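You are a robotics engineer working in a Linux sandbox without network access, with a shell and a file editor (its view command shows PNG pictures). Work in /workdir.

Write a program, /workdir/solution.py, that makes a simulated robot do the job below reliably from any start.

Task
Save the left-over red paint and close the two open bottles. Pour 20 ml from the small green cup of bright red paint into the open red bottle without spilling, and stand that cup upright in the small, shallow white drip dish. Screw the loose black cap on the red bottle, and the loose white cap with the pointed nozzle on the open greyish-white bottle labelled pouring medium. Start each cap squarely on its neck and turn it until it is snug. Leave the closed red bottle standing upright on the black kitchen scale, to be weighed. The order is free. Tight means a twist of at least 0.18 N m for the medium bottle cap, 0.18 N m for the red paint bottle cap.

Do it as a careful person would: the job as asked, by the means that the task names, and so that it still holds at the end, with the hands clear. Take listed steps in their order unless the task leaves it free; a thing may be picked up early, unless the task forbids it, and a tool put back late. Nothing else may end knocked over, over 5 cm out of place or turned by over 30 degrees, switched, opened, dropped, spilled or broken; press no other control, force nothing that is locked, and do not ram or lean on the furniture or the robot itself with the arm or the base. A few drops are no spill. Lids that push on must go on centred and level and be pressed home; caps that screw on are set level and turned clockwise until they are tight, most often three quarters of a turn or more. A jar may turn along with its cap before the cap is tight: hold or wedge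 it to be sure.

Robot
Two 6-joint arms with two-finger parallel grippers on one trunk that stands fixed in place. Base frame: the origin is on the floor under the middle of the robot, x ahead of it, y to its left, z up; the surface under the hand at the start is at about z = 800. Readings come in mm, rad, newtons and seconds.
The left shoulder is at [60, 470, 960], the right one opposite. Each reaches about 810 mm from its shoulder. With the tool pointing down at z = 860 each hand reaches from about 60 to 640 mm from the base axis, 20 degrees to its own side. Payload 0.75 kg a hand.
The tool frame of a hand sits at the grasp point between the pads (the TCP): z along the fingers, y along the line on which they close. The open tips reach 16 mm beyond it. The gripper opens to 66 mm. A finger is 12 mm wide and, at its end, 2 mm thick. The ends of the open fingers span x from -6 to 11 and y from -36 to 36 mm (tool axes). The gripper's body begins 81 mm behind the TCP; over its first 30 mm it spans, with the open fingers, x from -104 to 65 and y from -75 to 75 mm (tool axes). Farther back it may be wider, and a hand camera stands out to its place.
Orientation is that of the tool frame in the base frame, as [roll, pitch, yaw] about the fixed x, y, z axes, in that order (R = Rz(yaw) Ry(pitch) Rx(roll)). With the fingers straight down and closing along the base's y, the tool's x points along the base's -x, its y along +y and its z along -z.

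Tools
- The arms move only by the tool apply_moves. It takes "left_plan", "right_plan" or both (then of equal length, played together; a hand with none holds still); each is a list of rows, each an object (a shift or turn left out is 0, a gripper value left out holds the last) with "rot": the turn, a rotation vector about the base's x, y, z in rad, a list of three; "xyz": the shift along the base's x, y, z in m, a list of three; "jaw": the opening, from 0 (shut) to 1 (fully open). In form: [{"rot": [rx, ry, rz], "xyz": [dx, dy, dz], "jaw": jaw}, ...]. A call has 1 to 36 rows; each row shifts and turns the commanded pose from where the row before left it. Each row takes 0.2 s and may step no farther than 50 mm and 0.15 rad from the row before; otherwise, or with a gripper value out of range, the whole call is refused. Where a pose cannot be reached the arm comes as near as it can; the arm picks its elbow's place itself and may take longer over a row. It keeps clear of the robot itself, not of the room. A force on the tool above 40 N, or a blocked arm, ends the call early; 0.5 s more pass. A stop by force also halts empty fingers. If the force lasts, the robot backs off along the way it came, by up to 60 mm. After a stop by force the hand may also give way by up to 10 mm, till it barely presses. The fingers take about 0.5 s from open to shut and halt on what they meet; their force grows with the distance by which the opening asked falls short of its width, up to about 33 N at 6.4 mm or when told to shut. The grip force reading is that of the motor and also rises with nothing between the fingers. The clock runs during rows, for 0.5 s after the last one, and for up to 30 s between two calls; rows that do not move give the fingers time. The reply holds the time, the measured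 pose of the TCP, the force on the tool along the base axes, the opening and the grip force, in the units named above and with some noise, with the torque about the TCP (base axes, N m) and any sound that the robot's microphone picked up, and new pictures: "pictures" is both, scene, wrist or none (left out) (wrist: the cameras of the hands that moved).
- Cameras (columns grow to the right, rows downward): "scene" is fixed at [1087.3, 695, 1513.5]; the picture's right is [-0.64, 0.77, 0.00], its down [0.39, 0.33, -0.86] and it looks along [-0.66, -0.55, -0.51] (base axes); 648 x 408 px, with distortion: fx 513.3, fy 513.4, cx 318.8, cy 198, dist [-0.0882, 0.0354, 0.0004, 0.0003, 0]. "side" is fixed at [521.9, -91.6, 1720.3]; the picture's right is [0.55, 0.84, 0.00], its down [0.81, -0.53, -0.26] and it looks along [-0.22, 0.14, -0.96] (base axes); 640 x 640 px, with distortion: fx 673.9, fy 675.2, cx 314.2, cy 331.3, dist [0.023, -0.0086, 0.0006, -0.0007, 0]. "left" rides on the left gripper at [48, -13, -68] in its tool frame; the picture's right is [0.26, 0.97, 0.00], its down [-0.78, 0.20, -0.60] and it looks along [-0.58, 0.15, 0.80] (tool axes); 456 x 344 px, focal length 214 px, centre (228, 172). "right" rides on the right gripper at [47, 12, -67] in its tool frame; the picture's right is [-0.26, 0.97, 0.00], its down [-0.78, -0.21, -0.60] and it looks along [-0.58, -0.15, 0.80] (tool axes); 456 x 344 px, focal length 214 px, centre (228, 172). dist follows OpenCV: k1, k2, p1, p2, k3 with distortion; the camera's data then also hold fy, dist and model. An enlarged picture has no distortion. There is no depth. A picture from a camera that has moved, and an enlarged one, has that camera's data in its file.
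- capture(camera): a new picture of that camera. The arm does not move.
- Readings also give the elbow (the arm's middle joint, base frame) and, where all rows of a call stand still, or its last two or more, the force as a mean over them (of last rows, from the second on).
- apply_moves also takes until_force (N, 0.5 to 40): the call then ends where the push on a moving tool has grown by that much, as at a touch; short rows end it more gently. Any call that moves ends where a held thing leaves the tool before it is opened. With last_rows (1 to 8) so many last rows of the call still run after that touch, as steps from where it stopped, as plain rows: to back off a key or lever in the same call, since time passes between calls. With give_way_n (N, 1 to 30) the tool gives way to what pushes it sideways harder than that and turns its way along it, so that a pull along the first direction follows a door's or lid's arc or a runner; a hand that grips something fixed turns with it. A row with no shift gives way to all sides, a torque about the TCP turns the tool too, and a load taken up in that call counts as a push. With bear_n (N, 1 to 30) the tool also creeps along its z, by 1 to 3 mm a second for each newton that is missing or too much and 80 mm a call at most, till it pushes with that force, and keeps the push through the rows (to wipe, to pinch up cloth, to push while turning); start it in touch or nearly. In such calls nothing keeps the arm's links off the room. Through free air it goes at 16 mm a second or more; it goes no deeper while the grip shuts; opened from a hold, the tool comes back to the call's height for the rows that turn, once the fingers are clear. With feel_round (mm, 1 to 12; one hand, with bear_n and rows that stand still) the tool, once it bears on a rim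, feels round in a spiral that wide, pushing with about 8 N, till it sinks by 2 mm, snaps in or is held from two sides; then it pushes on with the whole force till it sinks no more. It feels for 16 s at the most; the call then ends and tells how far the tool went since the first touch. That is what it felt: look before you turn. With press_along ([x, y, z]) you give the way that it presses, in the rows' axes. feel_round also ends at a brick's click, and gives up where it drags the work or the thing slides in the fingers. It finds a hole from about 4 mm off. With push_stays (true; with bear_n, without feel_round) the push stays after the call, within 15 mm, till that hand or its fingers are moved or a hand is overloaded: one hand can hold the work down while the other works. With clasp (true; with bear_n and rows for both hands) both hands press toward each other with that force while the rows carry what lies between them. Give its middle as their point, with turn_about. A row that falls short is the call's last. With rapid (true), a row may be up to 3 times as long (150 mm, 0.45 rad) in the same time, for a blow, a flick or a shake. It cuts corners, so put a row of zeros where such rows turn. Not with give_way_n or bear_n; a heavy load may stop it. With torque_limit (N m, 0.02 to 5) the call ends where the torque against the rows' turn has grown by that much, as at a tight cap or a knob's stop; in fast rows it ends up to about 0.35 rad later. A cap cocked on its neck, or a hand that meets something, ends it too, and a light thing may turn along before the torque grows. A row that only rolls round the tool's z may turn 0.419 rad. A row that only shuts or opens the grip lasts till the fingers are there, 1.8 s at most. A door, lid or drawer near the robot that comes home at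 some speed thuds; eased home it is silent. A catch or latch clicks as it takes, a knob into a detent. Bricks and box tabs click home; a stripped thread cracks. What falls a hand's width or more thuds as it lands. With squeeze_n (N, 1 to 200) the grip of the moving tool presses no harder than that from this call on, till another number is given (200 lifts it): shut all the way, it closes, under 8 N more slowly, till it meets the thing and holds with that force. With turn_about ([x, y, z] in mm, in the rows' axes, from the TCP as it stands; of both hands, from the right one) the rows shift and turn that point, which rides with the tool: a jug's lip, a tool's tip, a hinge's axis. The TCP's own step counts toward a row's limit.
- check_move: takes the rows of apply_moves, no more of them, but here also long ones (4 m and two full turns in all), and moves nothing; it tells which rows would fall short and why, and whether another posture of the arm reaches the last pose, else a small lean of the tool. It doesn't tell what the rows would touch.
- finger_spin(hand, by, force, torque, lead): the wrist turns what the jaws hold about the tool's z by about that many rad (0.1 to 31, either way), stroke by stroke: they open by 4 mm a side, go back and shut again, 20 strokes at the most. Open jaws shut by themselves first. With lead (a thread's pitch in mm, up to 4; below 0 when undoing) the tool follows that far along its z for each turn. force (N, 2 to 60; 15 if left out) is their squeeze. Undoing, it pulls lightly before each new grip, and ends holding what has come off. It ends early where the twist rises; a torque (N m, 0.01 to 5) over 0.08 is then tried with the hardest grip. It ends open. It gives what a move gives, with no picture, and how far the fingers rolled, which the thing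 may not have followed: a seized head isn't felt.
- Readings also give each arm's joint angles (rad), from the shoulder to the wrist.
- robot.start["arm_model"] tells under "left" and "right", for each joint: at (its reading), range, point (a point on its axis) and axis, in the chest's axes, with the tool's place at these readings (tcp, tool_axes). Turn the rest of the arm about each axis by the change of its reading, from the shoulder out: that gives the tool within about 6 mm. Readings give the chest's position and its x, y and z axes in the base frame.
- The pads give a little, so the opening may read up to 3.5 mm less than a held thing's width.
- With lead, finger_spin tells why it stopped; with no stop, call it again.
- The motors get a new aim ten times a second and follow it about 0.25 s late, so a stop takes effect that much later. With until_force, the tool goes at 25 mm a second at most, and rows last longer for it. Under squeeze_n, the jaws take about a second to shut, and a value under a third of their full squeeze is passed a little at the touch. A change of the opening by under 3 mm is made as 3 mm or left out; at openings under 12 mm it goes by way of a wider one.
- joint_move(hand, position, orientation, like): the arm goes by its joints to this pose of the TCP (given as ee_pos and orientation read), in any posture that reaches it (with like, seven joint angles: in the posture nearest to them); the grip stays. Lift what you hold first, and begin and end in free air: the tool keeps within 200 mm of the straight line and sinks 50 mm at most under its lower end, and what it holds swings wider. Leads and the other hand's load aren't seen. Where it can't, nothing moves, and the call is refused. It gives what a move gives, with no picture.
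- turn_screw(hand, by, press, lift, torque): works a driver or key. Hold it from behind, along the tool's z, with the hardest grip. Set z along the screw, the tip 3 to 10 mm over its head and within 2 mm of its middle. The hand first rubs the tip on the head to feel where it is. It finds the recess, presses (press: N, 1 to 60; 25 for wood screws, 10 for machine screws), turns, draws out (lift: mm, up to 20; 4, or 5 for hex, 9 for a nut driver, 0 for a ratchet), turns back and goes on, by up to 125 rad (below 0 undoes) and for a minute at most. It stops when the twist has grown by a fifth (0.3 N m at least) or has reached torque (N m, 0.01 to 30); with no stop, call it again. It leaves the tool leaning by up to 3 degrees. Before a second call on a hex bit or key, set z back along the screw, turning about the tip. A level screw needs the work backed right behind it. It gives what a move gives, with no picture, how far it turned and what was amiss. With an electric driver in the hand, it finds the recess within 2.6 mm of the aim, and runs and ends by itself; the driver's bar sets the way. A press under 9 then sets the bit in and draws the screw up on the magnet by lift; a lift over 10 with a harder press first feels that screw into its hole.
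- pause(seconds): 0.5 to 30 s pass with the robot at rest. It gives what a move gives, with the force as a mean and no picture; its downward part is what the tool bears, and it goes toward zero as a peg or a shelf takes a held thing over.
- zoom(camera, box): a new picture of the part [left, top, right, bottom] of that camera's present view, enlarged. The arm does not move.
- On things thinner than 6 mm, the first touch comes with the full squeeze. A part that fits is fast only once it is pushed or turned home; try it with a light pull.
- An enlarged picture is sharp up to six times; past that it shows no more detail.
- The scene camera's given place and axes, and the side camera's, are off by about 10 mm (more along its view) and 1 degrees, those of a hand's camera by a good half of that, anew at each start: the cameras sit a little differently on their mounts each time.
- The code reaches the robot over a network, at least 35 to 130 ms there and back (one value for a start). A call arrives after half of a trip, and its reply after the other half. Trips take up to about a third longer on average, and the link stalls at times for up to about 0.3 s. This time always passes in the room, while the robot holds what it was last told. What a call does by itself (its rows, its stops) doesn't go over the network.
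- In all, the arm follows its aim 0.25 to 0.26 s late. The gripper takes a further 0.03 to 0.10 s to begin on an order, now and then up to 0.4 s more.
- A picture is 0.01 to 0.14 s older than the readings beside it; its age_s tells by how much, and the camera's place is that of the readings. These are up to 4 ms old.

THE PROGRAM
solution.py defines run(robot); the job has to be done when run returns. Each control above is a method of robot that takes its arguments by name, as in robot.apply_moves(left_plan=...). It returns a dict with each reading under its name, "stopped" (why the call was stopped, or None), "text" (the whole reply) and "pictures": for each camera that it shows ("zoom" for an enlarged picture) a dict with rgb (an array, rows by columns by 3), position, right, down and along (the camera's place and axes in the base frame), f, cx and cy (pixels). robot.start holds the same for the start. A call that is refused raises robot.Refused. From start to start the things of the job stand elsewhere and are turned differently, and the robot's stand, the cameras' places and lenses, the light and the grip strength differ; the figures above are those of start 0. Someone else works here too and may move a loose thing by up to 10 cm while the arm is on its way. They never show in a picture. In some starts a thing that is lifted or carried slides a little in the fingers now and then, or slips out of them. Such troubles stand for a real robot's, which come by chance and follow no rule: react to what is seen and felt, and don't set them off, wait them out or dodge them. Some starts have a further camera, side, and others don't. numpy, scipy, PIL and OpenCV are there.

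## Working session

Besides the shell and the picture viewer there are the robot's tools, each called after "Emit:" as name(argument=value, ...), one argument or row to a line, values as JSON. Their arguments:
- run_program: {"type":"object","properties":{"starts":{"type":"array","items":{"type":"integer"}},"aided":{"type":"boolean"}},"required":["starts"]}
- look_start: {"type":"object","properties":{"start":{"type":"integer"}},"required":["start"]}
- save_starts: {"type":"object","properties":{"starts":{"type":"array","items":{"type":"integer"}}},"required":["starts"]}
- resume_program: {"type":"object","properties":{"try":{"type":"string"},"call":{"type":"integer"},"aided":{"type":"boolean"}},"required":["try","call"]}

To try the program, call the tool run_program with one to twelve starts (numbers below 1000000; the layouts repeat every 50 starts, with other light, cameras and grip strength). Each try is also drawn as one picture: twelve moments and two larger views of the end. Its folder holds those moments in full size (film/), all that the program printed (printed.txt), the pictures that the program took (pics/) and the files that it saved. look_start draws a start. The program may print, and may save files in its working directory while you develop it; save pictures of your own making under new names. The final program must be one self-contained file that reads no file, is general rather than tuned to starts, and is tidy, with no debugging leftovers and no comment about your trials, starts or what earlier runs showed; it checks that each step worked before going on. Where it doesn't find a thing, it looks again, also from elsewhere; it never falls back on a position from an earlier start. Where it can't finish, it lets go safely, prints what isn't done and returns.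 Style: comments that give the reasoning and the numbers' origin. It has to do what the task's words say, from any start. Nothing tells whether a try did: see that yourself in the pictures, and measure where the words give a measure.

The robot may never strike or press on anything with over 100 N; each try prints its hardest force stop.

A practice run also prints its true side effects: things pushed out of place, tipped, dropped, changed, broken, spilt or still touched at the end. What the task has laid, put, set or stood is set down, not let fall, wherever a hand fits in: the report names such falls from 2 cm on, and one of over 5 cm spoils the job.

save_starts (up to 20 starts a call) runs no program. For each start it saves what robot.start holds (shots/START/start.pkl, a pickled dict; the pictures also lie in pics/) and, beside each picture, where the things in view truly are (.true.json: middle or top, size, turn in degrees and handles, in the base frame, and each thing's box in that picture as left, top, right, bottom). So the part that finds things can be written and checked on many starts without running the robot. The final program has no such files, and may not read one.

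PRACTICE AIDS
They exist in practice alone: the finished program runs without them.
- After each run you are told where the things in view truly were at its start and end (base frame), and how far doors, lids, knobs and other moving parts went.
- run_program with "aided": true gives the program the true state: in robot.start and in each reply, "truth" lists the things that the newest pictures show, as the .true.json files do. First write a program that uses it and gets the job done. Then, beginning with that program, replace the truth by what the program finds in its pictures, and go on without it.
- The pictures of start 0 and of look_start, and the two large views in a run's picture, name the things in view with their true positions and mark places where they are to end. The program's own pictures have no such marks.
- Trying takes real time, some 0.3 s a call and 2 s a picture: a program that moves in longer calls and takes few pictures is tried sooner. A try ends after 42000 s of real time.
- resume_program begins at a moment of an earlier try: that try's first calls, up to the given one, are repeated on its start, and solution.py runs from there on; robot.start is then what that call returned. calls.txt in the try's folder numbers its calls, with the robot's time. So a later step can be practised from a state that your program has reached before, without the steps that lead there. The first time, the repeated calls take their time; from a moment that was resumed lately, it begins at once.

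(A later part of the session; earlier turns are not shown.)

```bash
cd /workdir/dev; cat src/70_plan.py; cat /tmp/a; ps aux | grep mock | head
```

```text
# ---------------------------------------------------------------- planning

# Things travel this high above what they stand on: more than the arm sags on its way, and so low
# that a thing which slips has no real fall.
HOVER = 20.0
AROUND = np.radians(np.arange(0, 360, 20))
TILTS = (0, 0.3, -0.3, 0.6, -0.6, 0.9, -0.9)
PAD, TIPS = np.array([0, 0, 9.0]), np.array([[-3, 0, 16], [8.5, 0, 16]])  # in the tool's frame
STROKE = 2.7  # the wrist rolls this far (rad) to either side of its middle; its stops are at 3.0

# A way to have a hand at a thing: the thing's pose, the tool's in the thing's frame, and the joint
# angles with the hand drawn back from it.
Stance = namedtuple("Stance", "cost arm pose grip joints")
# Where a bottle is capped (None: where it stands), by which arms, and the room that it and its holder take.
WorkPlace = namedtuple("WorkPlace", "cost place holder turner taken")


def by_cost(options):
    return sorted(filter(None, options), key=lambda option: option[0])


def cheapest(options):
    return next(iter(by_cost(options)), None)


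def grip_pose(height, azimuth, tilt):
    """The tool's pose in a thing's frame: the pads on its axis, the fingers' lowest corner at that height."""
    R = tool_axes(azimuth, tilt)
    return Pose(UP * (height - ((TIPS - PAD) @ R[2]).min()) - R @ PAD, R)


def drawn_back(thing, grip):
    """The grip, moved back along the fingers till their tips are 20 mm above or beside the thing."""
    above = (thing.shape.height + 20 - grip.at(TIPS)[:, 2].min()) / max(-grip.axis[2], 0.01)
    beside = (thing.shape.radius + 32) / max(norm(grip.axis[:2]), 0.01)
    return grip.shifted(-grip.axis * max(40, min(above, beside)))


def strain(q):
    """A cost for a rolled forearm, a nearly straight wrist and a wrist near the end of its roll."""
    return 0.5 * abs(q[3]) + 3 * max(0, 0.4 - abs(q[4])) + 0.1 * abs(q[5]) + 2 * max(0, abs(q[5]) - 2.6)


def change(q, like):
    """A cost for turning the wrist's joints, and for bending the wrist over to the other side."""
    return 0.15 * abs(q - like)[3:].sum() + 2 * (q[4] * like[4] < 0)


class Room:
    """What an arm must keep clear of: the table, the other arm, the things (but for some) and more points."""

    def __init__(self, world, arm, but=(), more=()):
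        self.arm, self.kin = arm, arm.kin
        arms = [other.posture.points() for other in world.eyes.arms.values() if other is not arm]
        things = [thing.pose.at(thing.shape.skin) for thing in world.others(*but)]
        self.cloud = np.concatenate([*things, *arms, *more, world.clutter()])

    def clearance(self, q, gap, load=None, grip=None):
        posture = Posture(self.kin, q, gap)
        least = min(np.min(posture.distances(self.cloud)), posture.tool.at(Posture.SKIN)[:, 2].min() - TABLE_Z)
        if load:
            least = min(least, -load.shape.depth((grip * posture.tool.inverse()).at(self.cloud)).max())
        return least

    def inward(self, pose):
        return -heading(bearing(pose.p - self.kin.shoulder))

    def stance(self, thing, pose, grip):
        """Rates a grip on a thing at a pose, with the ways in and up; None if it won't do."""
        tool, back = pose * grip, pose * drawn_back(thing, grip)
        poses = [back, tool.shifted((back.p - tool.p) / 2), tool, tool.shifted(UP * (HOVER + 10))]
        path = self.kin.trace(poses, slack=10)
        if path is None or Posture(self.kin, path[2], 66).distances(pose.at(thing.shape.skin))[1].min() < 8:
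            return None
        clear = min(self.clearance(q, thing.opening) for q in path)
        if clear < 7:
            return None
        stretched = self.kin.inverse(poses[3], slack=30) is None
        cost = strain(path[2]) + 0.6 * norm(grip.axis[:2]) + 0.5 * stretched + 4 * max(0, 1 - clear / 30) ** 2
        return Stance(cost, self.arm, pose, grip, path[0])

    def grips(self, thing, pose, tilts=TILTS, height=None):
        """All stances at a standing thing, the best first. The cup's wall is only parallel across its
        spout, and up to half a radian on from there, away from the deeper of its two dents."""
        azimuths = (bearing(pose.R.T @ (pose.p - self.kin.shoulder)) + AROUND if thing.round
                    else np.add.outer([0, np.pi], [0, -0.25, -0.5]).ravel())
        return by_cost(self.stance(thing, pose, grip_pose(height or thing.grip, azimuth, tilt))
                       for azimuth, tilt in product(azimuths, tilts))

    def puts(self, thing, grip, like, place, yaws=AROUND):
        """All stances that stand a gripped thing at a place, coming from joint angles like; the best first."""
        stances = filter(None, (self.stance(thing, Pose(place, rot_z(yaw)), grip) for yaw in yaws))
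        return by_cost(stance._replace(cost=stance.cost + change(stance.joints, like)) for stance in stances)

    def route(self, goal):
        """Joint angles by which the empty hand swings to a goal: straight, or rising at either end."""
        def raised(q):
            tool = self.kin.forward(q)
            for up, back in ((80, 0), (0, 70), (80, 70), (170, 0), (170, 70), (170, 140), (260, 70), (260, 160)):
                yield self.kin.inverse(tool.shifted(UP * up + self.inward(tool) * back), q)

        def clear(a, b):
            steps = int(abs(b - a) @ [25, 25, 20, 8, 10, 6]) + 2  # about every 20 mm
            return min(min(self.clearance(q, gap), self.kin.forward(q).p[2] - TABLE_Z - 20)
                       for q in np.linspace(a, b, steps))
        start, gap = self.arm.joints, self.arm.gap
        wanted = min(25, clear(start, start) - 3, clear(goal, goal) - 3)
        ends = [[(q, clear(end, q)) for q in [end, *raised(end)] if q is not None] for end in (start, goal)]
        best = min(5, wanted - 1), None
        for (a, out), (b, into) in sorted(product(*ends), key=lambda o: norm(o[0][0] - start) + norm(o[1][0] - goal)):
            least = min(out, into) if min(out, into) <= best[0] else min(out, into, clear(a, b))
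            if least > best[0]:
                best = least, [q for q in (a, b) if q is not start and q is not goal] + [goal]
                if least >= wanted:
                    break
        if best[1] is None:
            raise Trouble(f"the {self.arm.name} hand has no free way")
        return best[1]

    def carry(self, thing, grip, start, like, goal):
        """Tool poses by which a gripped thing goes upright and as low as it can, from the tool's pose
        start with joint angles like these, to its own pose goal; or None."""
        def clear(path):
            return min(self.clearance(q, thing.opening - 12, thing, grip) for q in path)

        def raised(pose, top):
            """Near the end of its reach the arm can only rise by drawing in."""
            poses = [pose.shifted(UP * (top - pose.p[2]) + self.inward(pose) * back) for back in (0, 40, 80, 120)]
            return next((pose for pose in poses if self.kin.inverse(pose, like, 5) is not None), poses[0])
        goal = goal * grip
        first, last = self.kin.inverse(start, like), self.kin.inverse(goal, like)
        if first is None or last is None:
            return None
        aside, wanted = np.cross(UP, heading(bearing(goal.p - start.p))), min(20, clear([first, last]) - 3)
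        best = min(3, wanted - 1), None
        for lift, detour in sorted(product((0, 30, 60, 110, 170), (0, 50, -50, 100, -100, 150, -150)),
                                   key=lambda way: way[0] + 0.4 * abs(way[1])):
            up, over = (raised(end, max(start.p[2], goal.p[2]) + lift) for end in (start, goal))
            middle = self.arm.between(up, over, 0.5).shifted(aside * detour)
            # Where the short way round would cross the wrist's stop, the thing is turned the long way.
            halfway = self.kin.inverse(middle, like)
            round_about = halfway is None or abs(halfway[5] - (first[5] + last[5]) / 2) > np.pi / 2
            corners = [start, up, *[Pose(middle.p, rot_z(np.pi * round_about) @ middle.R)] * bool(detour or round_about),
                       over, goal]
            legs, path = [(a, b) for a, b in zip(corners, corners[1:]) if norm(b.minus(a)) > 0.01], [first]
            for a, b in legs:
                leg = path and self.arm.straight(a, b, 75, path[-1])
                path = leg and path + leg
            if path and clear(path) > best[0]:
                best = clear(path), [b for _, b in legs]
                if best[0] > wanted:
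                    break
        return best[1]

    def delivery(self, thing, grip, start, like, place, yaws=AROUND):
        """The best stance for standing a gripped thing at a place that also has a way to it; or None."""
        for stance in self.puts(thing, grip, like, place, yaws)[:4]:
            if self.carry(thing, grip, start, like, stance.pose.shifted(UP * HOVER)) is not None:
                return stance
        return None


class Pouring:
    """How the cup is held to the bottle. Tipped toward its spout, the paint creeps out at the dents
    beside it; so it goes over the round side of the rim."""

    LIP = np.array([-27.9, 0, 53.6])
    # What the cup's cone holds (ml) up to its lip at a tilt (degrees), integrated from its shape.
    TILT = np.array([20, 28, 36, 40, 44, 48, 52, 56, 60, 64, 68, 72, 76, 80, 84])
    HOLDS = np.array([75.6, 67, 57.5, 52.2, 46.4, 39.9, 33.3, 27, 21.3, 16.1, 11.5, 7.6, 4.2, 1.6, 0])

    def __init__(self, bottle, azimuth):
        self.bottle, self.azimuth = bottle, azimuth

    def cup(self, degrees):
        """The cup's pose at a tilt. The paint clings to the wall and drops some 10 mm behind the lip,
        so the lip goes 8 mm past the mouth's middle, as low as leaves the wall 4 mm off the neck.
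        Nearly upright, the cup can't get that far and keeps back."""
        shape, tilt = self.bottle.shape, np.radians(degrees)
        cos, sin = np.cos(tilt + 0.096), np.sin(tilt + 0.096)  # of the wall, which flares by 5 in 52
        gap = 4 + 4 * max(0, 1 - tilt / 0.5)
        radii, below = shape.radii[-18:, 0], shape.height - shape.heights[-18:]
        high = np.clip((gap + (radii[-2] + 8) * cos) / sin, 8, 28)
        across = min(8, (((high + below) * sin - gap) / max(cos, 0.01) - radii).min())
        R = rot_z(self.azimuth) @ rot_y(tilt) @ rot_z(np.pi)
        lip = self.bottle.pose.at(UP * shape.height) + heading(self.azimuth) * across + UP * high
        return Pose(lip - R @ self.LIP, R)

    def ready(self):
        """Where the cup arrives and leaves: a little back from the bottle."""
        return self.cup(0).shifted(UP * 10 - heading(self.azimuth) * 20)

    def tilt_for(self, degrees, ml):
        """The tilt at which ml more have run out than at the given one."""
        return np.interp(ml - np.interp(degrees, self.TILT, self.HOLDS), -self.HOLDS, self.TILT)


class Planner:
    """Chooses hands, grips and places."""

    def __init__(self, world):
        self.world = world
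        self.scale, self.cup, self.red, self.dish = map(world.things.get, ("scale", "cup", "red bottle", "dish"))
        # The strip between the things, as first found, is known to be table.
        x, y, _ = np.concatenate([thing.pose.at(thing.shape.skin) for thing in world.others()]).T
        self.strip = np.arange(x.min() + 35, self.scale.pose.p[0] + 100, 20), np.arange(y.min(), y.max(), 20)

    def free_arms(self):
        return [arm for arm in self.world.eyes.arms.values() if not arm.load]

    def spots(self, thing, grid=None):
        """Free places for a thing on the strip, or on another grid; near and roomy ones first."""
        places = np.array([(x, y, TABLE_Z) for x, y in product(*(self.strip if grid is None else grid))])
        cloud = Room(self.world, thing.carrier or self.free_arms()[0], [thing]).cloud
        cloud = cloud[cloud[:, 2] < TABLE_Z + 250]
        room = norm(places[:, None, :2] - cloud[:, :2]).min(1) - thing.shape.radius
        order = np.argsort(norm(places - thing.pose.p) + 3 * np.maximum(0, 60 - room))
        return [place for place in places[order[room[order] > 20]] if self.world.on_surface(place)[2] == TABLE_Z]

    def transfer(self, thing, pose, place, yaws=AROUND):
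        """The best stance in which to take a thing at a pose, so as to stand it at a place."""
        options = []
        for arm in self.free_arms():
            room, costs = Room(self.world, arm, [thing]), [np.inf]
            for pick in room.grips(thing, pose):
                puts = pick.cost < min(costs) and room.puts(thing, pick.grip, pick.joints, place, yaws)
                if puts:
                    costs.append(pick.cost + puts[0].cost)
                    options.append((costs[-1], room, pick))
        for cost, room, pick in by_cost(options)[:6]:
            if room.delivery(thing, pick.grip, pose.shifted(UP * HOVER) * pick.grip, pick.joints, place, yaws):
                return pick._replace(cost=cost)
        return None

    def stopover(self, thing, plan):
        """A place on the table, and a choice of turns, to which a thing can be brought and from which
        plan(pose) has a way, also if it ends up a little off; or None."""
        options = []
        for place in self.spots(thing)[::3][:20]:
            for yaw in [bearing(thing.pose.R[:, 0])] if thing.round else AROUND[::3]:
                onward = plan(Pose(place, rot_z(yaw)))
                yaws = AROUND if thing.round else [yaw]
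                there = onward and self.transfer(thing, thing.pose, place, yaws)
                if there:
                    options.append((onward.cost + there.cost, place, yaws))
            if len(options) > 3:
                break
        return cheapest(options)[1:] if options else None

    def out_of_the_way(self, thing):
        """The bottle that stands nearest to a thing, and a place well away from it; or None."""
        bottles = [(norm(other.pose.p - thing.pose.p), other) for other in self.world.others(thing)
                   if other.shape.height > 100 and not other.carrier]
        if bottles and cheapest(bottles)[0] < 200:
            bottle = cheapest(bottles)[1]
            for place in [place for place in self.spots(bottle) if norm(place - thing.pose.p) > 200][:30:3]:
                if self.transfer(bottle, bottle.pose, place):
                    return bottle, place
        return None

    def pouring(self, room, grip, start, like):
        """For a grip on the cup, the best direction to pour in: (cost, pouring, joint angles), or None."""
        options = []
        for azimuth in AROUND:
            pouring = Pouring(self.red, azimuth)
            cups = [pouring.ready()] + [pouring.cup(degrees) for degrees in range(0, 85, 12)]
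            path = room.kin.trace([cup * grip for cup in cups], slack=15)
            clear = min(room.clearance(q, 50) for q in path) if path else 0
            if clear > 8:
                cost = (np.mean([strain(q) for q in path[4:]]) + 0.5 * abs(np.diff(path, axis=0))[:, 3].sum()
                        + change(path[0], like) + 3 * max(0, 1 - clear / 20) ** 2)
                options.append((cost, pouring, path))
        return next((option for option in by_cost(options)[:3]
                     if room.carry(self.cup, grip, start, like, option[1].ready()) is not None), None)

    def pour_grip(self, pose):
        """The best stance at the cup for pouring; better if it also reaches the dish."""
        options = []
        for arm in self.free_arms():
            room = Room(self.world, arm, [self.cup])
            for pick in room.grips(self.cup, pose):
                if options and pick.cost > cheapest(options).cost:
                    break
                pour = self.pouring(room, pick.grip, pose.shifted(UP * HOVER) * pick.grip, pick.joints)
                if pour:
                    puts = room.puts(self.cup, pick.grip, pour[2][0], self.dish.pose.p)
                    options.append(pick._replace(cost=pick.cost + pour[0] + min([4] + [put.cost for put in puts])))
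        return cheapest(options)

    def lookouts(self, arm, pourer, path):
        """Joint angles at which a hand's camera sees the scale's display while the other pours, each
        from another direction than those before, since a lamp may be mirrored in it."""
        postures = [Posture(pourer.kin, q, 50) for q in path]
        room = Room(self.world, arm, more=[posture.points() for posture in postures])
        corners = self.scale.pose.at(DISPLAY + np.array(list(product((-16, 16), (-36, 0, 36), [0]))))
        middle, lens, tried = corners.mean(0), self.world.eyes.lens[arm.name], []
        for distance, z, swing, tilt in product((200, 260, 320, 380), (1050, 1120), (0, 0.35, -0.35), (0.3, 0.6, 0.9)):
            azimuth = bearing(middle - arm.kin.shoulder) + swing
            place = middle - heading(azimuth) * distance + UP * (z - middle[2])
            q = arm.kin.inverse(Pose(place, tool_axes(azimuth, tilt)), slack=15)
            if q is None or strain(q) > 1 or room.clearance(q, 66) < 50:
                continue
            lens.pose = arm.kin.forward(q) * arm.cal.seat()
            eye, screens = lens.pose.p, postures + [Posture(arm.kin, q, 60), *self.world.others(self.scale, self.cup)]
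            if (lens.inside(lens.pixels(corners), 25).all() and all(unit(eye - middle) @ old < 0.97 for old in tried)
                    and not any(screen.hides(corners, eye).any() for screen in screens)):
                tried.append(unit(eye - middle))
                yield q

    def side_hold(self, arm, bottle, pose):
        """A grip on the bottle's body from the side: nearly level, so that the other hand can turn
        above it, and so high that the camera clears the table."""
        return cheapest(Room(self.world, arm, [bottle]).grips(bottle, pose, [1.48], 76))

    def cap_grip(self, arm, cap, pose, but=(), more=()):
        """A cap is turned about the tool's axis, so it has to be taken from straight above."""
        return cheapest(Room(self.world, arm, [cap, *but], more).grips(cap, pose, [0]))

    @staticmethod
    def on_neck(arm, cap, foot):
        """The upright tool's pose on a cap with its foot there, the wrist wound back for a full stroke."""
        return Pose(foot + UP * grip_pose(cap.grip, 0, 0).p[2], tool_axes(bearing(foot - arm.kin.shoulder), 0, -STROKE))

    def work_place(self, bottle, cap):
        """Where one hand can hold the bottle while the other turns the cap; best where the bottle
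        stands, and where the cap can be fetched as it lies."""
        options, arms = [], self.free_arms()
        places = [bottle.pose.p] * int(bottle.pose.p[2] < TABLE_Z + 5) + self.spots(bottle)
        for holder, turner in (arms, arms[::-1]):
            around, enough = Room(self.world, turner, [bottle, cap]), len(options) + 20
            for place in places:
                pose = Pose(place, bottle.pose.R)
                top = self.on_neck(turner, cap, pose.at(UP * bottle.shape.height))
                path = turner.kin.trace([top.shifted(UP * (cap.shape.height + 5)), top.shifted(UP * -14)], slack=8)
                hold = path and len(options) < enough and self.side_hold(holder, bottle, pose)
                if not hold or min(around.clearance(path[1] + turner.roll(angle), 50) for angle in range(6)) < 20:
                    continue
                holding = Posture(holder.kin, holder.kin.inverse(pose * hold.grip, hold.joints), 60)
                taken, moved = [pose.at(bottle.shape.skin), holding.points()], norm(place - bottle.pose.p)
                fetch = cap.pose and self.cap_grip(turner, cap, cap.pose, [bottle], taken)
                cost = hold.cost + (fetch.cost if fetch else 3) + moved / 300 + 2 * (moved > 0)
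                options.append(WorkPlace(cost, place if moved else None, holder, turner, taken))
        for work in by_cost(options)[:12]:
            if work.place is None or self.transfer(bottle, bottle.pose, work.place):
                return work
        if not options:
            raise Trouble(f"there is no room to work on the {bottle.name}")
        return cheapest(options)
6 | | L:red0.3 L:cup0.0 | | L:red0.3 L:red1.5 R:bla0.0 | L:red0.3 | R:med0.3 L:med1.5 R:whi0.0 | R:med0.3 | (-2.1, 'close the medium bottle', 'left') 1264 rows 27s
agent     5199  0.0  0.0   4320  2652 ?        S    07:49   0:00 grep mock
```

```bash
cd /workdir/dev; cat src/40_link.py src/55_things.py src/60_find.py
```

```text
# ---------------------------------------------------------------- the robot and its cameras

def survey_joints(arm):
    """Postures high above everything, looking at the table from different sides so that each joint's
    offset shows. They are given for the left hand (place, tilt, roll) and mirrored for the right."""
    for (x, y, z), tilt, roll in [((330, 250, 1070), -0.35, 0.0), ((360, 90, 1070), 0.0, 1.3),
                                  ((540, 130, 1080), 0.6, -2.5), ((400, 30, 1100), 0.9, -2.7)]:
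        place = np.array([x, y * arm.kin.side, z])
        yield arm.kin.inverse(Pose(place, tool_axes(bearing(place - arm.kin.shoulder), tilt, roll * arm.kin.side)))


class Link:
    """The robot's controls, with the newest readings kept."""

    def __init__(self, robot):
        self.robot, self.readings = robot, dict(robot.start)

    def call(self, control, **arguments):
        reply = getattr(self.robot, control)(**arguments)
        self.readings.update(reply)
        return reply


class Eyes:
    """Pictures with true camera poses, all in one frame that agrees with the arms."""

    def __init__(self, link, arms):
        self.link, self.arms = link, arms
        pictures = link.robot.start["pictures"]
        self.lens = {name: View(picture) for name, picture in pictures.items()}
        self.fixed = {name: self.lens[name].pose for name in ("side", "scene") if name in pictures}
        # The brightest large areas in each camera's picture are the table's pale cloth and paper.
        self.white = {name: np.percentile(view.rgb.mean(2), 85) for name, view in self.lens.items()}
        self.table, self.ready = None, False

    def camera_pose(self, name):
        return self.fixed[name] if name in self.fixed else self.arms[name].cal.camera(self.arms[name].read_joints())

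    def take(self, name, box=None):
        if box is None:
            view = View(self.link.call("capture", camera=name)["pictures"][name])
        else:
            view = View(self.link.call("zoom", camera=name, box=[int(round(b)) for b in box])["pictures"]["zoom"])
        view.name, view.postures = name, [arm.posture for arm in self.arms.values()]
        view.white = self.white[name]
        if name in self.fixed:
            view.pose = self.fixed[name]
        else:
            arm = self.arms[name]
            view.joints = arm.read_joints(view.pose * arm.cal.mount.inverse())
            view.pose = arm.cal.camera(view.joints)
        return view

    def close_up(self, name, point, radius):
        """An enlarged picture of the ball of that radius about a point, or None if out of view."""
        lens = self.lens[name]
        lens.pose = self.camera_pose(name)
        depth = (point - lens.pose.p) @ lens.pose.axis
        middle = lens.pixels(point)
        if depth < 20 or not lens.inside(middle):
            return None
        # Past six times an enlargement shows nothing more.
        half = np.clip(lens.f * radius / depth / lens.size.min(), 1 / 12, 0.5) * lens.size
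        middle = np.clip(middle, half, lens.size - half)
        return self.take(name, np.r_[middle - half, middle + half])

    def quarters(self, name):
        w, h = self.lens[name].size / 2
        return [self.take(name, (x, y, x + w, y + h)) for x in (0, w) for y in (0, h)]

    def look(self, arm):
        """A hand's picture; where it shows enough of the table, it also improves the calibration."""
        view = self.take(arm.name)
        fit = self.table.locate(view, (2, 0.01))
        if fit:
            arm.cal.anchor(view.joints, view.pose, fit[0])
            view.pose = arm.cal.camera(view.joints)
        return view

    def overview(self):
        return [view for name in self.fixed for view in self.quarters(name)]

    def survey(self):
        """Maps the table from a fixed camera, then finds that camera's true pose and both arms'
        errors together, from hand pictures in different postures."""
        source = next(iter(self.fixed))
        for arm in self.arms.values():
            arm.reset(arm.parking)
        tiles = self.quarters(source)
        self.table = TableMap(tiles)
        views, leans = {name: [] for name in self.arms}, {name: [] for name in self.arms}
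        for name, arm in self.arms.items():
            for q in survey_joints(arm):
                arm.swing(q)
                view = self.take(name)
                fit = self.table.locate(view, (12, 0.05))
                if fit:
                    arm.cal.add(view.joints, view.pose, fit[0])
                    views[name].append(view)
                    leans[name].append(np.linalg.solve(fit[0] + 1e-6 * np.eye(6), fit[1]))
            arm.swing(arm.parking)
            if len(views[name]) < 2:
                raise Trouble(f"the {name} hand's camera doesn't recognise the table")
        left, right = self.arms["left"].cal, self.arms["right"].cal
        spread = np.repeat([12, 0.017], 3)  # as stated for the fixed cameras

        def misfit(x):
            return np.r_[left.misfit(x[:16], np.array(leans["left"]) @ x[32:]),
                         right.misfit(x[16:32], np.array(leans["right"]) @ x[32:]), x[32:] / spread]
        x = least_squares(misfit, np.zeros(38), x_scale=np.r_[left.SPREAD, right.SPREAD, spread], max_nfev=20).x
        left.x, right.x = x[:16], x[16:32]
        self.fixed[source] = self.fixed[source].plus(x[32:])
        for tile in tiles:
            tile.pose = self.fixed[source]
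        self.table = TableMap(tiles)
        for name, arm in self.arms.items():
            arm.cal.sightings = []
            for view in views[name]:
                view.pose = arm.cal.camera(view.joints)
                fit = self.table.locate(view, (2, 0.01))
                if fit:
                    arm.cal.add(view.joints, view.pose, fit[0])
                    self.table.add(view)
            arm.cal.refit()
        for name in list(self.fixed)[1:]:
            view = self.take(name)
            if self.table.locate(view, (12, 0.02)):
                self.fixed[name] = view.pose
                tiles += self.quarters(name)
            else:
                del self.fixed[name]
        self.ready = True
        return tiles + views["left"] + views["right"]


def bottle_shape(radius, shoulder, neck, collar, height):
    """A round shoulder leads from the body to the neck, whose wall is 1.5 mm thick."""
    arc = np.linspace(0, 1.25, 5)
    dome = zip(radius - (radius - neck) * (1 - np.cos(arc)) / (1 - np.cos(arc[-1])),
               shoulder + (collar - shoulder) * np.sin(arc) / np.sin(arc[-1]))
    return Shape([(radius - 2, 0), (radius, 3), *dome, (neck, height), (neck - 1.5, height)], [7, 8])


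def cup_shape():
    """A paper cone with a pinched spout along x and a rolled rim 2 mm thick."""
    rim = np.array([33.8, 32.1, 29.9, 27.6, 25.5, 24.7, 25.5, 26.3, 26.7, 26.9, 27.0, 27.1,
                    27.1, 27.1, 27.2, 27.2, 27.1, 27.0, 26.9, 26.8, 26.7, 26.6, 26.5, 26.4,
                    26.1, 25.4, 24.5, 23.3, 22.0, 20.4, 18.7, 18.7, 20.7, 23.0, 26.3, 30.6])
    wall = [(22.1 + 5 * z / 52 + (rim - 26.7) * (z / 52) ** 1.3, z) for z in (0, 13, 26, 39, 52)]
    return Shape(wall + [(rim + 2.1, 52.6), (rim + 2.1, 53.4), (rim, 53.6)], [6, 7])


def slab_shape(length, width, corner, height):
    """A plate with rounded corners on a recessed foot, its length along x."""
    arc = np.linspace(0, np.pi / 2, 30)
    x, y = length / 2 - corner * (1 - np.cos(arc)), width / 2 - corner * (1 - np.sin(arc))
    x, y = np.r_[np.full(30, x[0]), x, np.linspace(x[-1], 0, 30)], np.r_[np.linspace(0, y[0], 30), y, np.full(30, y[-1])]
    radii = np.interp(np.arccos(abs(np.cos(Shape.ANGLES))), np.arctan2(y, x), np.hypot(x, y))
    return Shape([(radii - 14, 0), (radii, height - 4), (radii, height)], [2])


class Thing:
    """Something on the table: its shape, the kinds of colour that it shows, how high above its foot
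    the fingertips go to grip it and with what force (N), and its pose once that is known."""

    def __init__(self, name, shape, tones, grip=None, squeeze=None):
        self.name, self.shape, self.tones, self.grip, self.squeeze = name, shape, tones, grip, squeeze
        self.rest, self.home = None, None  # its pose when standing, and where the robot first took it from
        # The arm that holds it, its pose in that tool's frame and the opening with which it was gripped.
        self.carrier, self.held, self.width = None, None, None
        self.joined = False  # a cap that is on its bottle

    @property
    def pose(self):
        return self.carrier.pose * self.held if self.carrier else self.rest

    @pose.setter
    def pose(self, pose):
        if self.carrier:
            self.held = self.carrier.pose.inverse() * pose
        else:
            self.rest = pose

    @property
    def opening(self):
        """The fingers pass it with 12 mm to spare on each side, if they open that far."""
        return min(66, 2 * self.shape.radii[self.shape.heights > self.grip].max() + 24)

    @property
    def round(self):
        return np.ptp(self.shape.radii, axis=1).max() < 0.1

    def put_on(self, cap, level):
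        """Makes a cap part of this bottle, its foot at that level. A neck that served as a grip is
        covered then, and the cap serves instead."""
        if self.grip > level - 5:
            self.grip = level + cap.grip
        self.shape = self.shape.topped(cap.shape, level)
        cap.rest, cap.carrier, cap.joined = None, None, True

    def hides(self, points, eye):
        local = self.pose.inverse()
        return self.shape.hides(local.at(points), local.at(eye))


DISH_FLOOR = 4.0  # how far the cup stands above the table in the dish


def job_things():
    """The most striking come first. All sizes were measured on calibrated close-ups, in mm. The
    medium's body leaves only 3 mm a side between the open fingers, so it is taken by the neck;
    the paper cup is taken as lightly as will carry it."""
    return [
        Thing("scale", slab_shape(220, 170, 22, 18), ["dark"]),
        Thing("red bottle", bottle_shape(26.4, 117, 14.85, 138, 149.4), ["red", "dark"], 100, 20),
        Thing("cup", cup_shape(), ["red", "green"], 17, 8),
        Thing("black cap", Shape([(17.9, 0), (17.9, 15.4), (17.4, 15.9)], [2]), ["dark", "red"], 4, 15),
        Thing("medium bottle", bottle_shape(30.0, 121, 15.6, 144, 160), ["pale"], 146.5, 25),
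        Thing("white cap", Shape([(18.7, 0), (18.7, 14.8), (18.1, 15.4), (7.7, 15.4), (4.2, 28.4), (2.4, 47.6)],
                                 [2, 3, 5]), ["pale"], 4, 15),
        Thing("dish", Shape([(26.6, 0), (27.7, 11), (26.4, 11)], [1]), ["pale"]),
    ]


# ---------------------------------------------------------------- finding things

def edge_field(view):
    """Edge strengths (0 to 1) as vectors at twice the edges' angles, so that clutter cancels out."""
    if not hasattr(view, "edges"):
        scale = view.f / max(view.pose.p[2] - TABLE_Z, 150)  # pixels a mm, roughly
        blur = max(0.7, 0.6 * scale)
        tones = np.log(cv2.GaussianBlur(view.rgb.astype(np.float32), None, blur) + 20)
        gy, gx = np.gradient(tones * (2.5 * blur / np.sqrt(3)), axis=(0, 1))
        xx, yy, xy = (gx * gx).sum(2), (gy * gy).sum(2), (gx * gy).sum(2)
        step = np.sqrt(xx + yy) + 1e-4
        field = np.stack([xx - yy, 2 * xy], -1) / (step * (step + 0.06))[..., None]
        view.edges = cv2.GaussianBlur(field.astype(np.float32), None, scale)
    return view.edges


def edge_scores(shape, pose, shifts, views, hidden=None):
    """For each shift of a shape, how well the pictures' edges run along its outline, and how much
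    of the outline is in sight (1 for each picture that shows all of it)."""
    total, sight = np.zeros(len(shifts)), np.zeros(len(shifts))
    for view in views:
        if not view.inside(view.pixels(pose.at(shape.mesh[[0, -1], ::18]) + shifts[::37, None, None])).any():
            continue
        points, vectors = shape.outline(pose.inverse().at(view.pose.p))
        points, vectors = (a[::len(a) // 60 + 1] for a in (pose.at(points), vectors @ pose.R.T))
        tangent = view.pixels(points + vectors) - view.pixels(points)
        weight, angle = norm(tangent) / norm(tangent).sum(), 2 * np.arctan2(tangent[:, 1], tangent[:, 0])
        if hidden:
            weight[hidden(points, view)] = 0
        pixels = view.pixels(points + shifts[:, None])
        inside = view.inside(pixels)
        along = -(sample(edge_field(view), pixels) * np.c_[np.cos(angle), np.sin(angle)]).sum(-1)
        total += along * inside @ weight
        sight += inside @ weight
    return total, sight


def tone_share(thing, pose, views, hidden):
    """The share of a thing's visible part that has one of its kinds of colour."""
    points = pose.at((thing.shape.mesh[::len(thing.shape.mesh) // 10 + 1, ::6] * [0.75, 0.75, 0.9]).reshape(-1, 3))
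    hits = []
    for view in views:
        seen = points[~hidden(points, view)]
        if len(seen):
            rgb = sample(view.rgb, view.pixels(seen)) / view.white + 0.02
            r, g, b = rgb.T
            # The red paint has five times as much red as green or blue, the pink ones about twice.
            kinds = {"red": r > 2.8 * np.maximum(g, b), "green": (g > 1.25 * r) & (g > b), "dark": rgb.max(1) < 0.45,
                     "pale": (rgb.mean(1) > 0.45) & (rgb.min(1) > 0.75 * rgb.max(1))}
            hits += list(np.any([kinds[tone] for tone in thing.tones], 0))
    return np.mean(hits) if hits else 0.0


# The part of the table that the hands can reach, as two corners.
REACH = (200, -500), (800, 500)


class World:
    """Where the things are, kept up to date from pictures."""

    # Likeness runs from about 0.3 to 0.7 for a thing that is there, and stays under 0.22 for clutter.
    # Between the black fingers less of an outline shows.
    SURE, SURE_HELD = 0.24, 0.14

    def __init__(self, eyes):
        self.eyes = eyes
        self.things = {thing.name: thing for thing in job_things()}

    def others(self, *but):
        return [thing for thing in self.things.values() if thing not in but and thing.pose is not None]

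    def hider(self, thing):
        def hidden(points, view):
            eye, out = view.pose.p, ~view.inside(view.pixels(points))
            for body in view.postures + self.others(thing, self.things["scale"]):
                if not out.all():
                    out[~out] = body.hides(points[~out], eye)
            return out
        return hidden

    def on_surface(self, places, thing=None):
        """The places, put at the height of the table, the scale or, for the cup, the dish's floor."""
        scale, dish, places = self.things["scale"], self.things["dish"], np.array(places, float)
        places[..., 2] = TABLE_Z + scale.shape.height - 1
        above = scale.pose is not None and scale.shape.depth(scale.pose.inverse().at(places)) > 0
        places[..., 2] = TABLE_Z + scale.shape.height * above
        if thing is self.things["cup"] and dish.pose:
            places[..., 2] += DISH_FLOOR * (norm((places - dish.pose.p)[..., :2]) < 7)
        return places

    def cup_in_dish(self):
        """The dish leaves the cup 4 mm of play; a cup on its rim would be farther off."""
        cup, dish = self.things["cup"], self.things["dish"]
        return bool(cup.rest and dish.pose and not cup.carrier and norm((cup.pose.p - dish.pose.p)[:2]) < 7)

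    def clutter(self):
        """The other cups, the canvas and the tools begin some 10 cm beyond the scale. They aren't told
        apart: all there counts as taken up to a cup's height, save round the things of the job."""
        if not self.things["scale"].pose:
            return np.zeros((0, 3))
        x, y = np.meshgrid(self.things["scale"].pose.p[0] + np.arange(220, 400, 25), np.arange(-500, 500, 25))
        points = np.stack([x, y, 0 * x + TABLE_Z + 55], -1).reshape(-1, 3)
        standing = [thing.rest.p for thing in self.others()]
        return points[norm((points[:, None] - standing)[..., :2]).min(1) > 80]

    def likeness(self, thing, pose, views):
        """How much the pictures look as if the thing had that pose, and how much of it is in sight."""
        hidden = self.hider(thing)
        (total,), (sight,) = edge_scores(thing.shape, pose, np.zeros((1, 3)), views, hidden)
        return total / (sight + 0.3) * min(1, tone_share(thing, pose, views, hidden) / 0.7), sight

    def search(self, thing, views, low, high):
        """Looks for a standing thing between two corners; says whether it was found."""
        steps = np.arange(-48.0, 49, 4)
        shifts = np.stack(np.meshgrid(steps, steps, [0], indexing="ij"), -1).reshape(-1, 3)
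        known, thing.pose = thing.pose, None
        # The scale's outline only matches within a few degrees; most likely it stands square.
        for yaws in [[0], np.radians(np.arange(-87, 90, 6))][:1 + (thing.name == "scale")]:
            peaks = []
            for x, y, yaw in product(np.arange(low[0] + 50, high[0], 100), np.arange(low[1] + 50, high[1], 100), yaws):
                middle = np.array([x, y, TABLE_Z])
                places = self.on_surface(middle + shifts, thing)
                total, sight = edge_scores(thing.shape, Pose(middle, rot_z(yaw)), places - middle, views)
                score = (total / (sight + 1)).reshape(len(steps), -1)
                peaks += [(score.flat[k], Pose(places[k], rot_z(yaw)))
                          for k in np.flatnonzero(score == maximum_filter(score, 9))]
            poses = [pose for _, pose in sorted(peaks, key=lambda peak: -peak[0])[:12] if self.room_for(thing, pose)]
            poses = sorted(poses, key=lambda pose: -self.likeness(thing, pose, views)[0])[:2]
            if thing.name == "cup":
                poses = [max((pose * Pose([0, 0, 0], rot_z(a)) for a in np.radians(np.arange(0, 360, 20))),
                             key=lambda turned: self.likeness(thing, turned, views)[0]) for pose in poses]
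            if thing.round and known:
                poses = [Pose(pose.p, known.R) for pose in poses]
            poses = [self.fit(thing, pose, views, 3) for pose in poses]
            scores = [self.likeness(thing, pose, views)[0] for pose in poses]
            if max(scores, default=0) > self.SURE:
                thing.pose = poses[np.argmax(scores)]
                return True
        thing.pose = known
        return False

    def room_for(self, thing, pose):
        """Two things can't stand in one place, save the cup in the dish and whatever is on the scale."""
        return all(norm((pose.p - other.pose.p)[:2]) > 0.6 * (thing.shape.radius + other.shape.radius)
                   for other in self.others(thing, self.things["scale"])
                   if {thing.name, other.name} != {"cup", "dish"} and thing.name != "scale")

    def fit(self, thing, pose, views, doubt):
        """The pose of a standing thing, refined by up to twice the doubt (mm)."""
        give = bool(thing.carrier)  # a hand that holds it on the table may still make it lean
        spread = [doubt, doubt, 0.7 * give, 0.01 * give, 0.01 * give, 0 if thing.round else 2 * doubt / thing.shape.radius]
        return fit_outline(thing.shape, pose, views, spread, self.hider(thing))[0]

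    def find_all(self, views, look_closer):
        """Finds every thing that isn't where it was. look_closer() gives pictures from elsewhere."""
        def found():
            return (thing.pose and self.likeness(thing, thing.pose, views)[0] > self.SURE
                    or self.search(thing, views, *REACH))
        for thing in self.things.values():
            if self.in_the_open(thing) and not found():
                views = views + look_closer()
                if not found():
                    raise Trouble(f"the {thing.name} is not seen standing anywhere in reach")

    def in_the_open(self, thing):
        """Not in a hand, not screwed on a bottle, and not covered by the cup."""
        return not (thing.carrier or thing.joined or thing is self.things["dish"] and self.cup_in_dish())

    def refresh(self, arm, needed=None):
        """Checks with a hand's camera and the fixed ones that nothing has been moved, and follows what
        has. Says whether anything had, by more than a close look at the needed thing would make good."""
        views = [self.eyes.look(arm)] + [self.eyes.take(name) for name in self.eyes.fixed]
        moved = False
        for thing in filter(self.in_the_open, self.things.values()):
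            before = thing.pose
            likeness, sight = self.likeness(thing, before, views)
            if sight > 0.5 and likeness < 1.1 * self.SURE:
                if self.search(thing, views, before.p - 150, before.p + 150):
                    change = thing.pose.minus(before)
                    moved |= norm(change[:3]) > 10 or norm(change[3:]) > 0.2
                elif thing is needed and likeness < self.SURE:
                    raise Trouble(f"the {thing.name} is no longer where it was")
        return moved

    def close_ups(self, thing, arms):
        middle, radius = thing.pose.at(UP * thing.shape.height / 2), np.hypot(thing.shape.height / 2, thing.shape.radius)
        cameras = [arm.name for arm in arms] + list(self.eyes.fixed)
        return [view for view in (self.eyes.close_up(name, middle, radius + 12) for name in cameras) if view]

    def measure(self, thing, *arms):
        """Refines a standing thing's place from close-ups."""
        views = self.close_ups(thing, arms)
        pose = self.fit(thing, Pose(self.on_surface(thing.pose.p, thing), rot_z(bearing(thing.pose.R[:, 0]))), views, 3)
        if self.likeness(thing, pose, views)[0] < self.SURE:
            raise Trouble(f"the {thing.name} is not seen standing where it should")
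        thing.pose = pose

    def measure_held(self, thing, *arms):
        """Refines how a thing lies in the fingers: nearly as gripped, or slid and turned between them."""
        views, guess, hidden = self.close_ups(thing, arms), thing.pose, self.hider(thing)
        twist = 0 if thing.round else 1
        near = [1.2, 1.2, 1.2, 0.025, 0.025, 0.025 * twist]
        pose = fit_outline(thing.shape, guess, views, near, hidden)[0]
        far = fit_outline(thing.shape, guess, views, [4, 4, 6, 0.12, 0.12, 0.1 * twist], hidden)[0]
        far = fit_outline(thing.shape, far, views, near, hidden)[0]
        likeness = [self.likeness(thing, each, views)[0] for each in (pose, far)]
        if max(likeness) < self.SURE_HELD:
            raise Trouble(f"the {thing.name} is not seen between the fingers")
        thing.pose = far if likeness[1] > 1.15 * likeness[0] else pose
```

```bash
cd /workdir; cat /tmp/a; cat dev/dbg.py; cat dev/mock.py; cat dev/mock_extra.py; cat dev/build.sh
```

```text
6 | | L:red0.3 L:cup0.0 | | L:red0.3 L:red1.5 R:bla0.0 | L:red0.3 | R:med0.3 L:med1.5 R:whi0.0 | R:med0.3 | (-2.1, 'close the medium bottle', 'left') 1264 rows 27s


# ---- development helpers
import pickle, time, io, traceback, os
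np.set_printoptions(suppress=True,precision=2,linewidth=170)
LOG=[]; TAG=['']; CALLS=[0]; MOVES=[]; NOTES=[]; JOB=[None]; TRUTH={}
TRUE={'scale':'kitchen scale','cup':'red paint cup','dish':'shallow drip dish','red bottle':'red paint bottle','medium bottle':'pouring medium bottle','black cap':'red paint bottle cap','white cap':'medium bottle cap'}
class _Pickler(pickle.Pickler):
    def persistent_id(self,o):
        if o is ROBOT[0] and o is not None: return 'robot'
        if isinstance(o,type) and globals().get(o.__name__) is o and o.__name__ not in ('Rotation','product'): return 'class '+o.__name__
class _Unpickler(pickle.Unpickler):
    def persistent_load(self,k): return ROBOT[0] if k=='robot' else globals()[k[6:]]
ROBOT=[None]
def save(path,o):
    with open(path,'wb') as f: _Pickler(f).dump(o)
def restore(path): return _Unpickler(open(path,'rb')).load()
def now(): return JOB[0].link.readings.get('time_s',0) if JOB[0] else 0
def note(*a):
    NOTES.append('%6.1f #%d '%(now(),CALLS[0])+' '.join(str(x) for x in a))
    with open('notes.txt','a') as f: f.write(NOTES[-1]+'\n')
_take=Eyes.take
def _logged(self,name,box=None):
    v=_take(self,name,box); v.time=self.link.readings.get('time_s'); v.tag=TAG[0]; v.box=box; v.call=CALLS[0]; v.fits=[]
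    LOG.append(v); return v
Eyes.take=_logged
_call=Link.call
def _counted(self,control,**a):
    CALLS[0]+=1
    r=_call(self,control,**a)
    for t in r.get('truth') or []: TRUTH[t['name']]=dict(t,call=CALLS[0])
    if 'sound' in r.get('text','').lower() or 'hear' in r.get('text','').lower(): note('SOUND',[l for l in r['text'].split('\n') if 'sound' in l.lower() or 'hear' in l.lower()])
    return r
Link.call=_counted
_send=Arm.send
def _tracked(self,rows,**o):
    q0=self.read_joints(); s=None
    try: _send(self,rows,**o)
    except Trouble as e: s=str(e); note('STOPPED',s,self.pose.p); raise
    finally: MOVES.append(dict(arm=self.name,n=len(rows),q0=q0,q=self.read_joints(),cmd=self.command,lags=self.lags.copy(),pose=self.pose,gap=self.gap,o=o,stopped=s,F=self.reading('wrist_force'),T=self.reading('wrist_torque'),tag=TAG[0],t=now(),call=CALLS[0]))
Arm.send=_tracked
def vs_truth(thing):
    t=TRUTH.get(TRUE[thing.name])
    if not t or CALLS[0]-t['call']>5 or 'centre' not in t: return ''
    return 'true-mine %s tilt %s'%((np.array(t['centre'])-thing.pose.at(UP*thing.shape.height/2)).round(1),t.get('tilt'))
def _traced(cls,name,after=None):
    f=getattr(cls,name)
    def g(self,*a,**k):
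        old=TAG[0]; TAG[0]=name+':'+','.join(getattr(x,'name','') for x in a if hasattr(x,'name')); n=len(LOG); t0=time.process_time()
        before=a[0].pose if a and isinstance(a[0],Thing) else None
        try:
            r=f(self,*a,**k)
            note(TAG[0],after(self,a,r,before) if after else '','cpu %.0f'%(time.process_time()-t0) if time.process_time()-t0>4 else '')
            return r
        except Trouble as e:
            note(TAG[0],'TROUBLE',e); raise
        finally:
            if cls is World:
                for v in LOG[n:]: v.fits=[(t.shape,t.pose) for t in ([a[0]] if before else self.others())]
            TAG[0]=old
    setattr(cls,name,g)
def _m(self,a,r,before):
    d=a[0].pose.minus(before)
    return 'at %s moved %s %s deg tilt %.1f like %.2f %s'%(a[0].pose.p.round(1),d[:3].round(1),np.degrees(d[3:]).round(1),np.degrees(np.arccos(min(1,a[0].pose.axis[2]))),LIKE[0],vs_truth(a[0]))
LIKE=[0]
_like=World.likeness
def _l(self,*a):
    r=_like(self,*a); LIKE[0]=r[0]; return r
World.likeness=_l
_traced(World,'measure',_m); _traced(World,'measure_held',_m)
_traced(World,'refresh',lambda s,a,r,b:r)
_traced(World,'search',lambda s,a,r,b:'%s %s %s'%(r,a[0].pose and a[0].pose.p.round(),vs_truth(a[0]) if r else ''))
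_traced(Arm,'jaws',lambda s,a,r,b:'%s %s -> %.1f F %s'%(s.name,a,s.gap,s.reading('finger_force')))
for _n in ('carry','put','release','take'): _traced(Hands,_n)
_traced(Job,'weigh',lambda s,a,r,b:'%s %s'%(r,a[0][0]))
_traced(Job,'tip',lambda s,a,r,b:'%.1f -> %.1f'%(a[2],a[3]))
_settle=Arm.settle
def _s(self,goal,*a,**k):
    n=CALLS[0]; off=Pose(k.get('point',a[1] if len(a)>1 else (0,0,0))); m0=(goal*off).minus(self.pose*off); _settle(self,goal,*a,**k); m=(goal*off).minus(self.pose*off)
    note('  settle',self.name,(goal*off).p.round(),m0[:3].round(1),'->',m[:3].round(1),'%.1fdeg'%np.degrees(norm(m[3:])),'n',CALLS[0]-n,'F',np.round(self.reading('wrist_force')))
Arm.settle=_s
def light(v):
    w=View.__new__(View); w.__dict__.update({k:x for k,x in v.__dict__.items() if k!='edges'})
    w.rgb=cv2.imencode('.jpg',v.rgb,[cv2.IMWRITE_JPEG_QUALITY,96,cv2.IMWRITE_JPEG_SAMPLING_FACTOR,cv2.IMWRITE_JPEG_SAMPLING_FACTOR_444])[1]; return w
def dump():
    save('log.pkl',[light(v) for v in LOG]); save('moves.pkl',MOVES)
RESUME=None; STOP=None
_steps=Job.steps
def _steps_(self):
    JOB[0]=self; steps=_steps(self); first=0
    def wrapped(k,n,f):
        def g():
            if k==STOP: raise KeyboardInterrupt
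            note('=====',k,n)
            if k: save('state_%d.pkl'%k,(self,k,CALLS[0]))
            return f()
        return g
    return [(n,wrapped(k,n,f)) for k,(n,f) in enumerate(steps)][getattr(self,'first',0):]
Job.steps=_steps_
_run=run; _Job=Job
def run(robot):
    ROBOT[0]=robot
    if RESUME:
        job,k,CALLS[0]=restore(RESUME); job.first=k; job.link.readings.update(robot.start)
        Job.__init__=lambda self,robot:None
        Job.__new__=lambda cls,*a:job if a else object.__new__(cls)
    try: _run(robot)
    except KeyboardInterrupt: pass
    except Exception: print(traceback.format_exc()[-900:])
    finally: dump(); print('time',now(),'calls',CALLS[0],'pics',len(LOG),'cpu',round(time.process_time()))
"""Planner test with ideal arms and perfect knowledge."""
from layouts import *
import lib, traceback
TRUE={'scale':'kitchen scale','cup':'red paint cup','dish':'shallow drip dish','red bottle':'red paint bottle','medium bottle':'pouring medium bottle','black cap':'red paint bottle cap','white cap':'medium bottle cap'}
class Robot:
    class Refused(Exception): pass
    def __init__(s,start): s.start=pickle.load(open(f'/workdir/shots/{start}/start.pkl','rb'))
    def pause(s,seconds): return {}
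EV=[]; ST={}
def joints(self):
    if not hasattr(self,'q'): self.q=Arm.read_joints0(self); self.g=66
    return self.q.copy()
Arm.read_joints0=Arm.read_joints; Arm.read_joints=lambda self,pose=None: joints(self)
Arm.gap=property(lambda self:(joints(self),self.g)[1])
def follow(self,path,rest=1):
    W=ST['job'].world
    room=Room(W,self,[self.load] if self.load else [])
    for q in path:
        if (q<self.kin.low).any() or (q>self.kin.high).any(): EV.append('RANGE')
        if not ST.get('close'):
            c=room.clearance(q,self.g)
            if c<ST['least'][0] and not (self.g==66 and c>-3 and -self.kin.forward(q).axis[2]<0.2 and self.kin.forward(q).p[2]<900 or self.kin.forward(q).p[2]>950 and ST['step'].startswith('close') and c>-3): ST['least']=(float(round(c,1)),ST['step'],self.name)
        self.command=self.q=np.array(q); ST['rows']+=1
Arm.follow=Arm.play=follow
Arm.reset=lambda self,q: follow(self,[q])
def jaws(self,gap,squeeze=200):
    self.g=gap
    if gap==0:
        t=self.load
        if t.carrier: self.g=35.; return
        z=t.pose.inverse().at(self.pose.at(PAD))[2]
        self.g=2*np.interp(z,t.shape.heights,t.shape.radii.mean(1))-2
        EV.append('%s:%s%.1f'%(self.name[0].upper(),t.name.split()[0][:3],np.arccos(-self.pose.axis[2].clip(-1,1))))
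Arm.jaws=jaws
Eyes.look=lambda *a: None
def survey(self):
    [a.reset(a.parking) for a in self.arms.values()]; self.ready=True
Eyes.survey=survey
def find_all(self,*a):
    for n,t in self.things.items():
        if t.pose is None and not t.joined:
            d=ST['T'][TRUE[n]]; t.pose=Pose(np.r_[d['centre'][:2],800],rot_z(np.radians(d.get('yaw',0)+{'cup':19,'scale':90}.get(n,0))))
    rng=ST['rng']
    if rng and not ST.get('moved'):
        ST['moved']=1
        t=self.things[rng.choice(['cup','red bottle','medium bottle','black cap','white cap','dish'])]
        for _ in range(100):
            p=t.pose.p+heading(rng.uniform(0,6.3))*rng.uniform(40,100); sc=self.things['scale'].pose.p
            if sc[0]-150+t.shape.radius<p[0]<sc[0]+200 and all(norm(o.pose.at(o.shape.skin)[:,:2]-p[:2]).min()>t.shape.radius+15 for o in self.others(t)) and self.on_surface(p)[2]==800:
                t.pose=Pose(p,t.pose.R); EV.append('moved '+t.name); break
World.find_all=find_all; Eyes.quarters=lambda *a:[]
World.refresh=lambda *a,**k: False
World.measure=lambda *a,**k: None
World.measure_held=lambda *a,**k: None
Job.weigh=lambda *a: 150
def dose(self,arm,pouring,poured):
    self.tip(arm,pouring,0,70,20); self.tip(arm,pouring,70,0,20)
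Job.dose=dose
exec(open('/workdir/dev/mock_extra.py').read())
_lk=Planner.lookouts
def lk(*a):
    q=list(_lk(*a))
    if len(q)<2: EV.append('LOOKOUTS%d'%len(q))
    return q
Planner.lookouts=lk
_steps=Job.steps
def steps(self):
    ST['job']=self
    def wrap_(n,f):
        def g():
            ST['step']=n; EV.append('|'); return f()
        return g
    return [(n,wrap_(n,f)) for n,f in _steps(self)]
Job.steps=steps
if __name__=='__main__':
  for s in eval(sys.argv[1]):
    EV.clear(); ST.clear(); ST.update(T=layout(s%50),least=(99,),rows=0,rng=np.random.default_rng(s) if s>=50 else None); t0=time.time()
    try: lib.run(Robot(s%50))
    except Exception: traceback.print_exc()
    print(s,' '.join(EV),ST['least'],ST['rows'],'rows %.0fs'%(time.time()-t0),flush=True)
def twist(self):
    ST['tw']=ST.get('tw',0)+1
    if ST['tw']%150>=100:
        if ST['tw']%150>=104: ST['tw']=0
        return 1
    return 0
Arm.twist=property(twist)
_c=Job.close
def close(self,b): ST['tw']=0; _c(self,b)
Job.close=close
#!/bin/bash
# build.sh [extra files]: library (+ extras) -> solution.py
cd /workdir; cat dev/src/*.py > dev/lib.py; cat dev/lib.py "$@" > solution.py; python3 -m py_compile solution.py
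```

```bash
cd /workdir; dev/build.sh dev/dbg.py; cat /tmp/a
```

```text
6 | | L:red0.3 L:cup0.0 | | L:red0.3 L:red1.5 R:bla0.0 | L:red0.3 | R:med0.3 L:med1.5 R:whi0.0 | R:med0.3 | (-2.1, 'close the medium bottle', 'left') 1264 rows 27s
```

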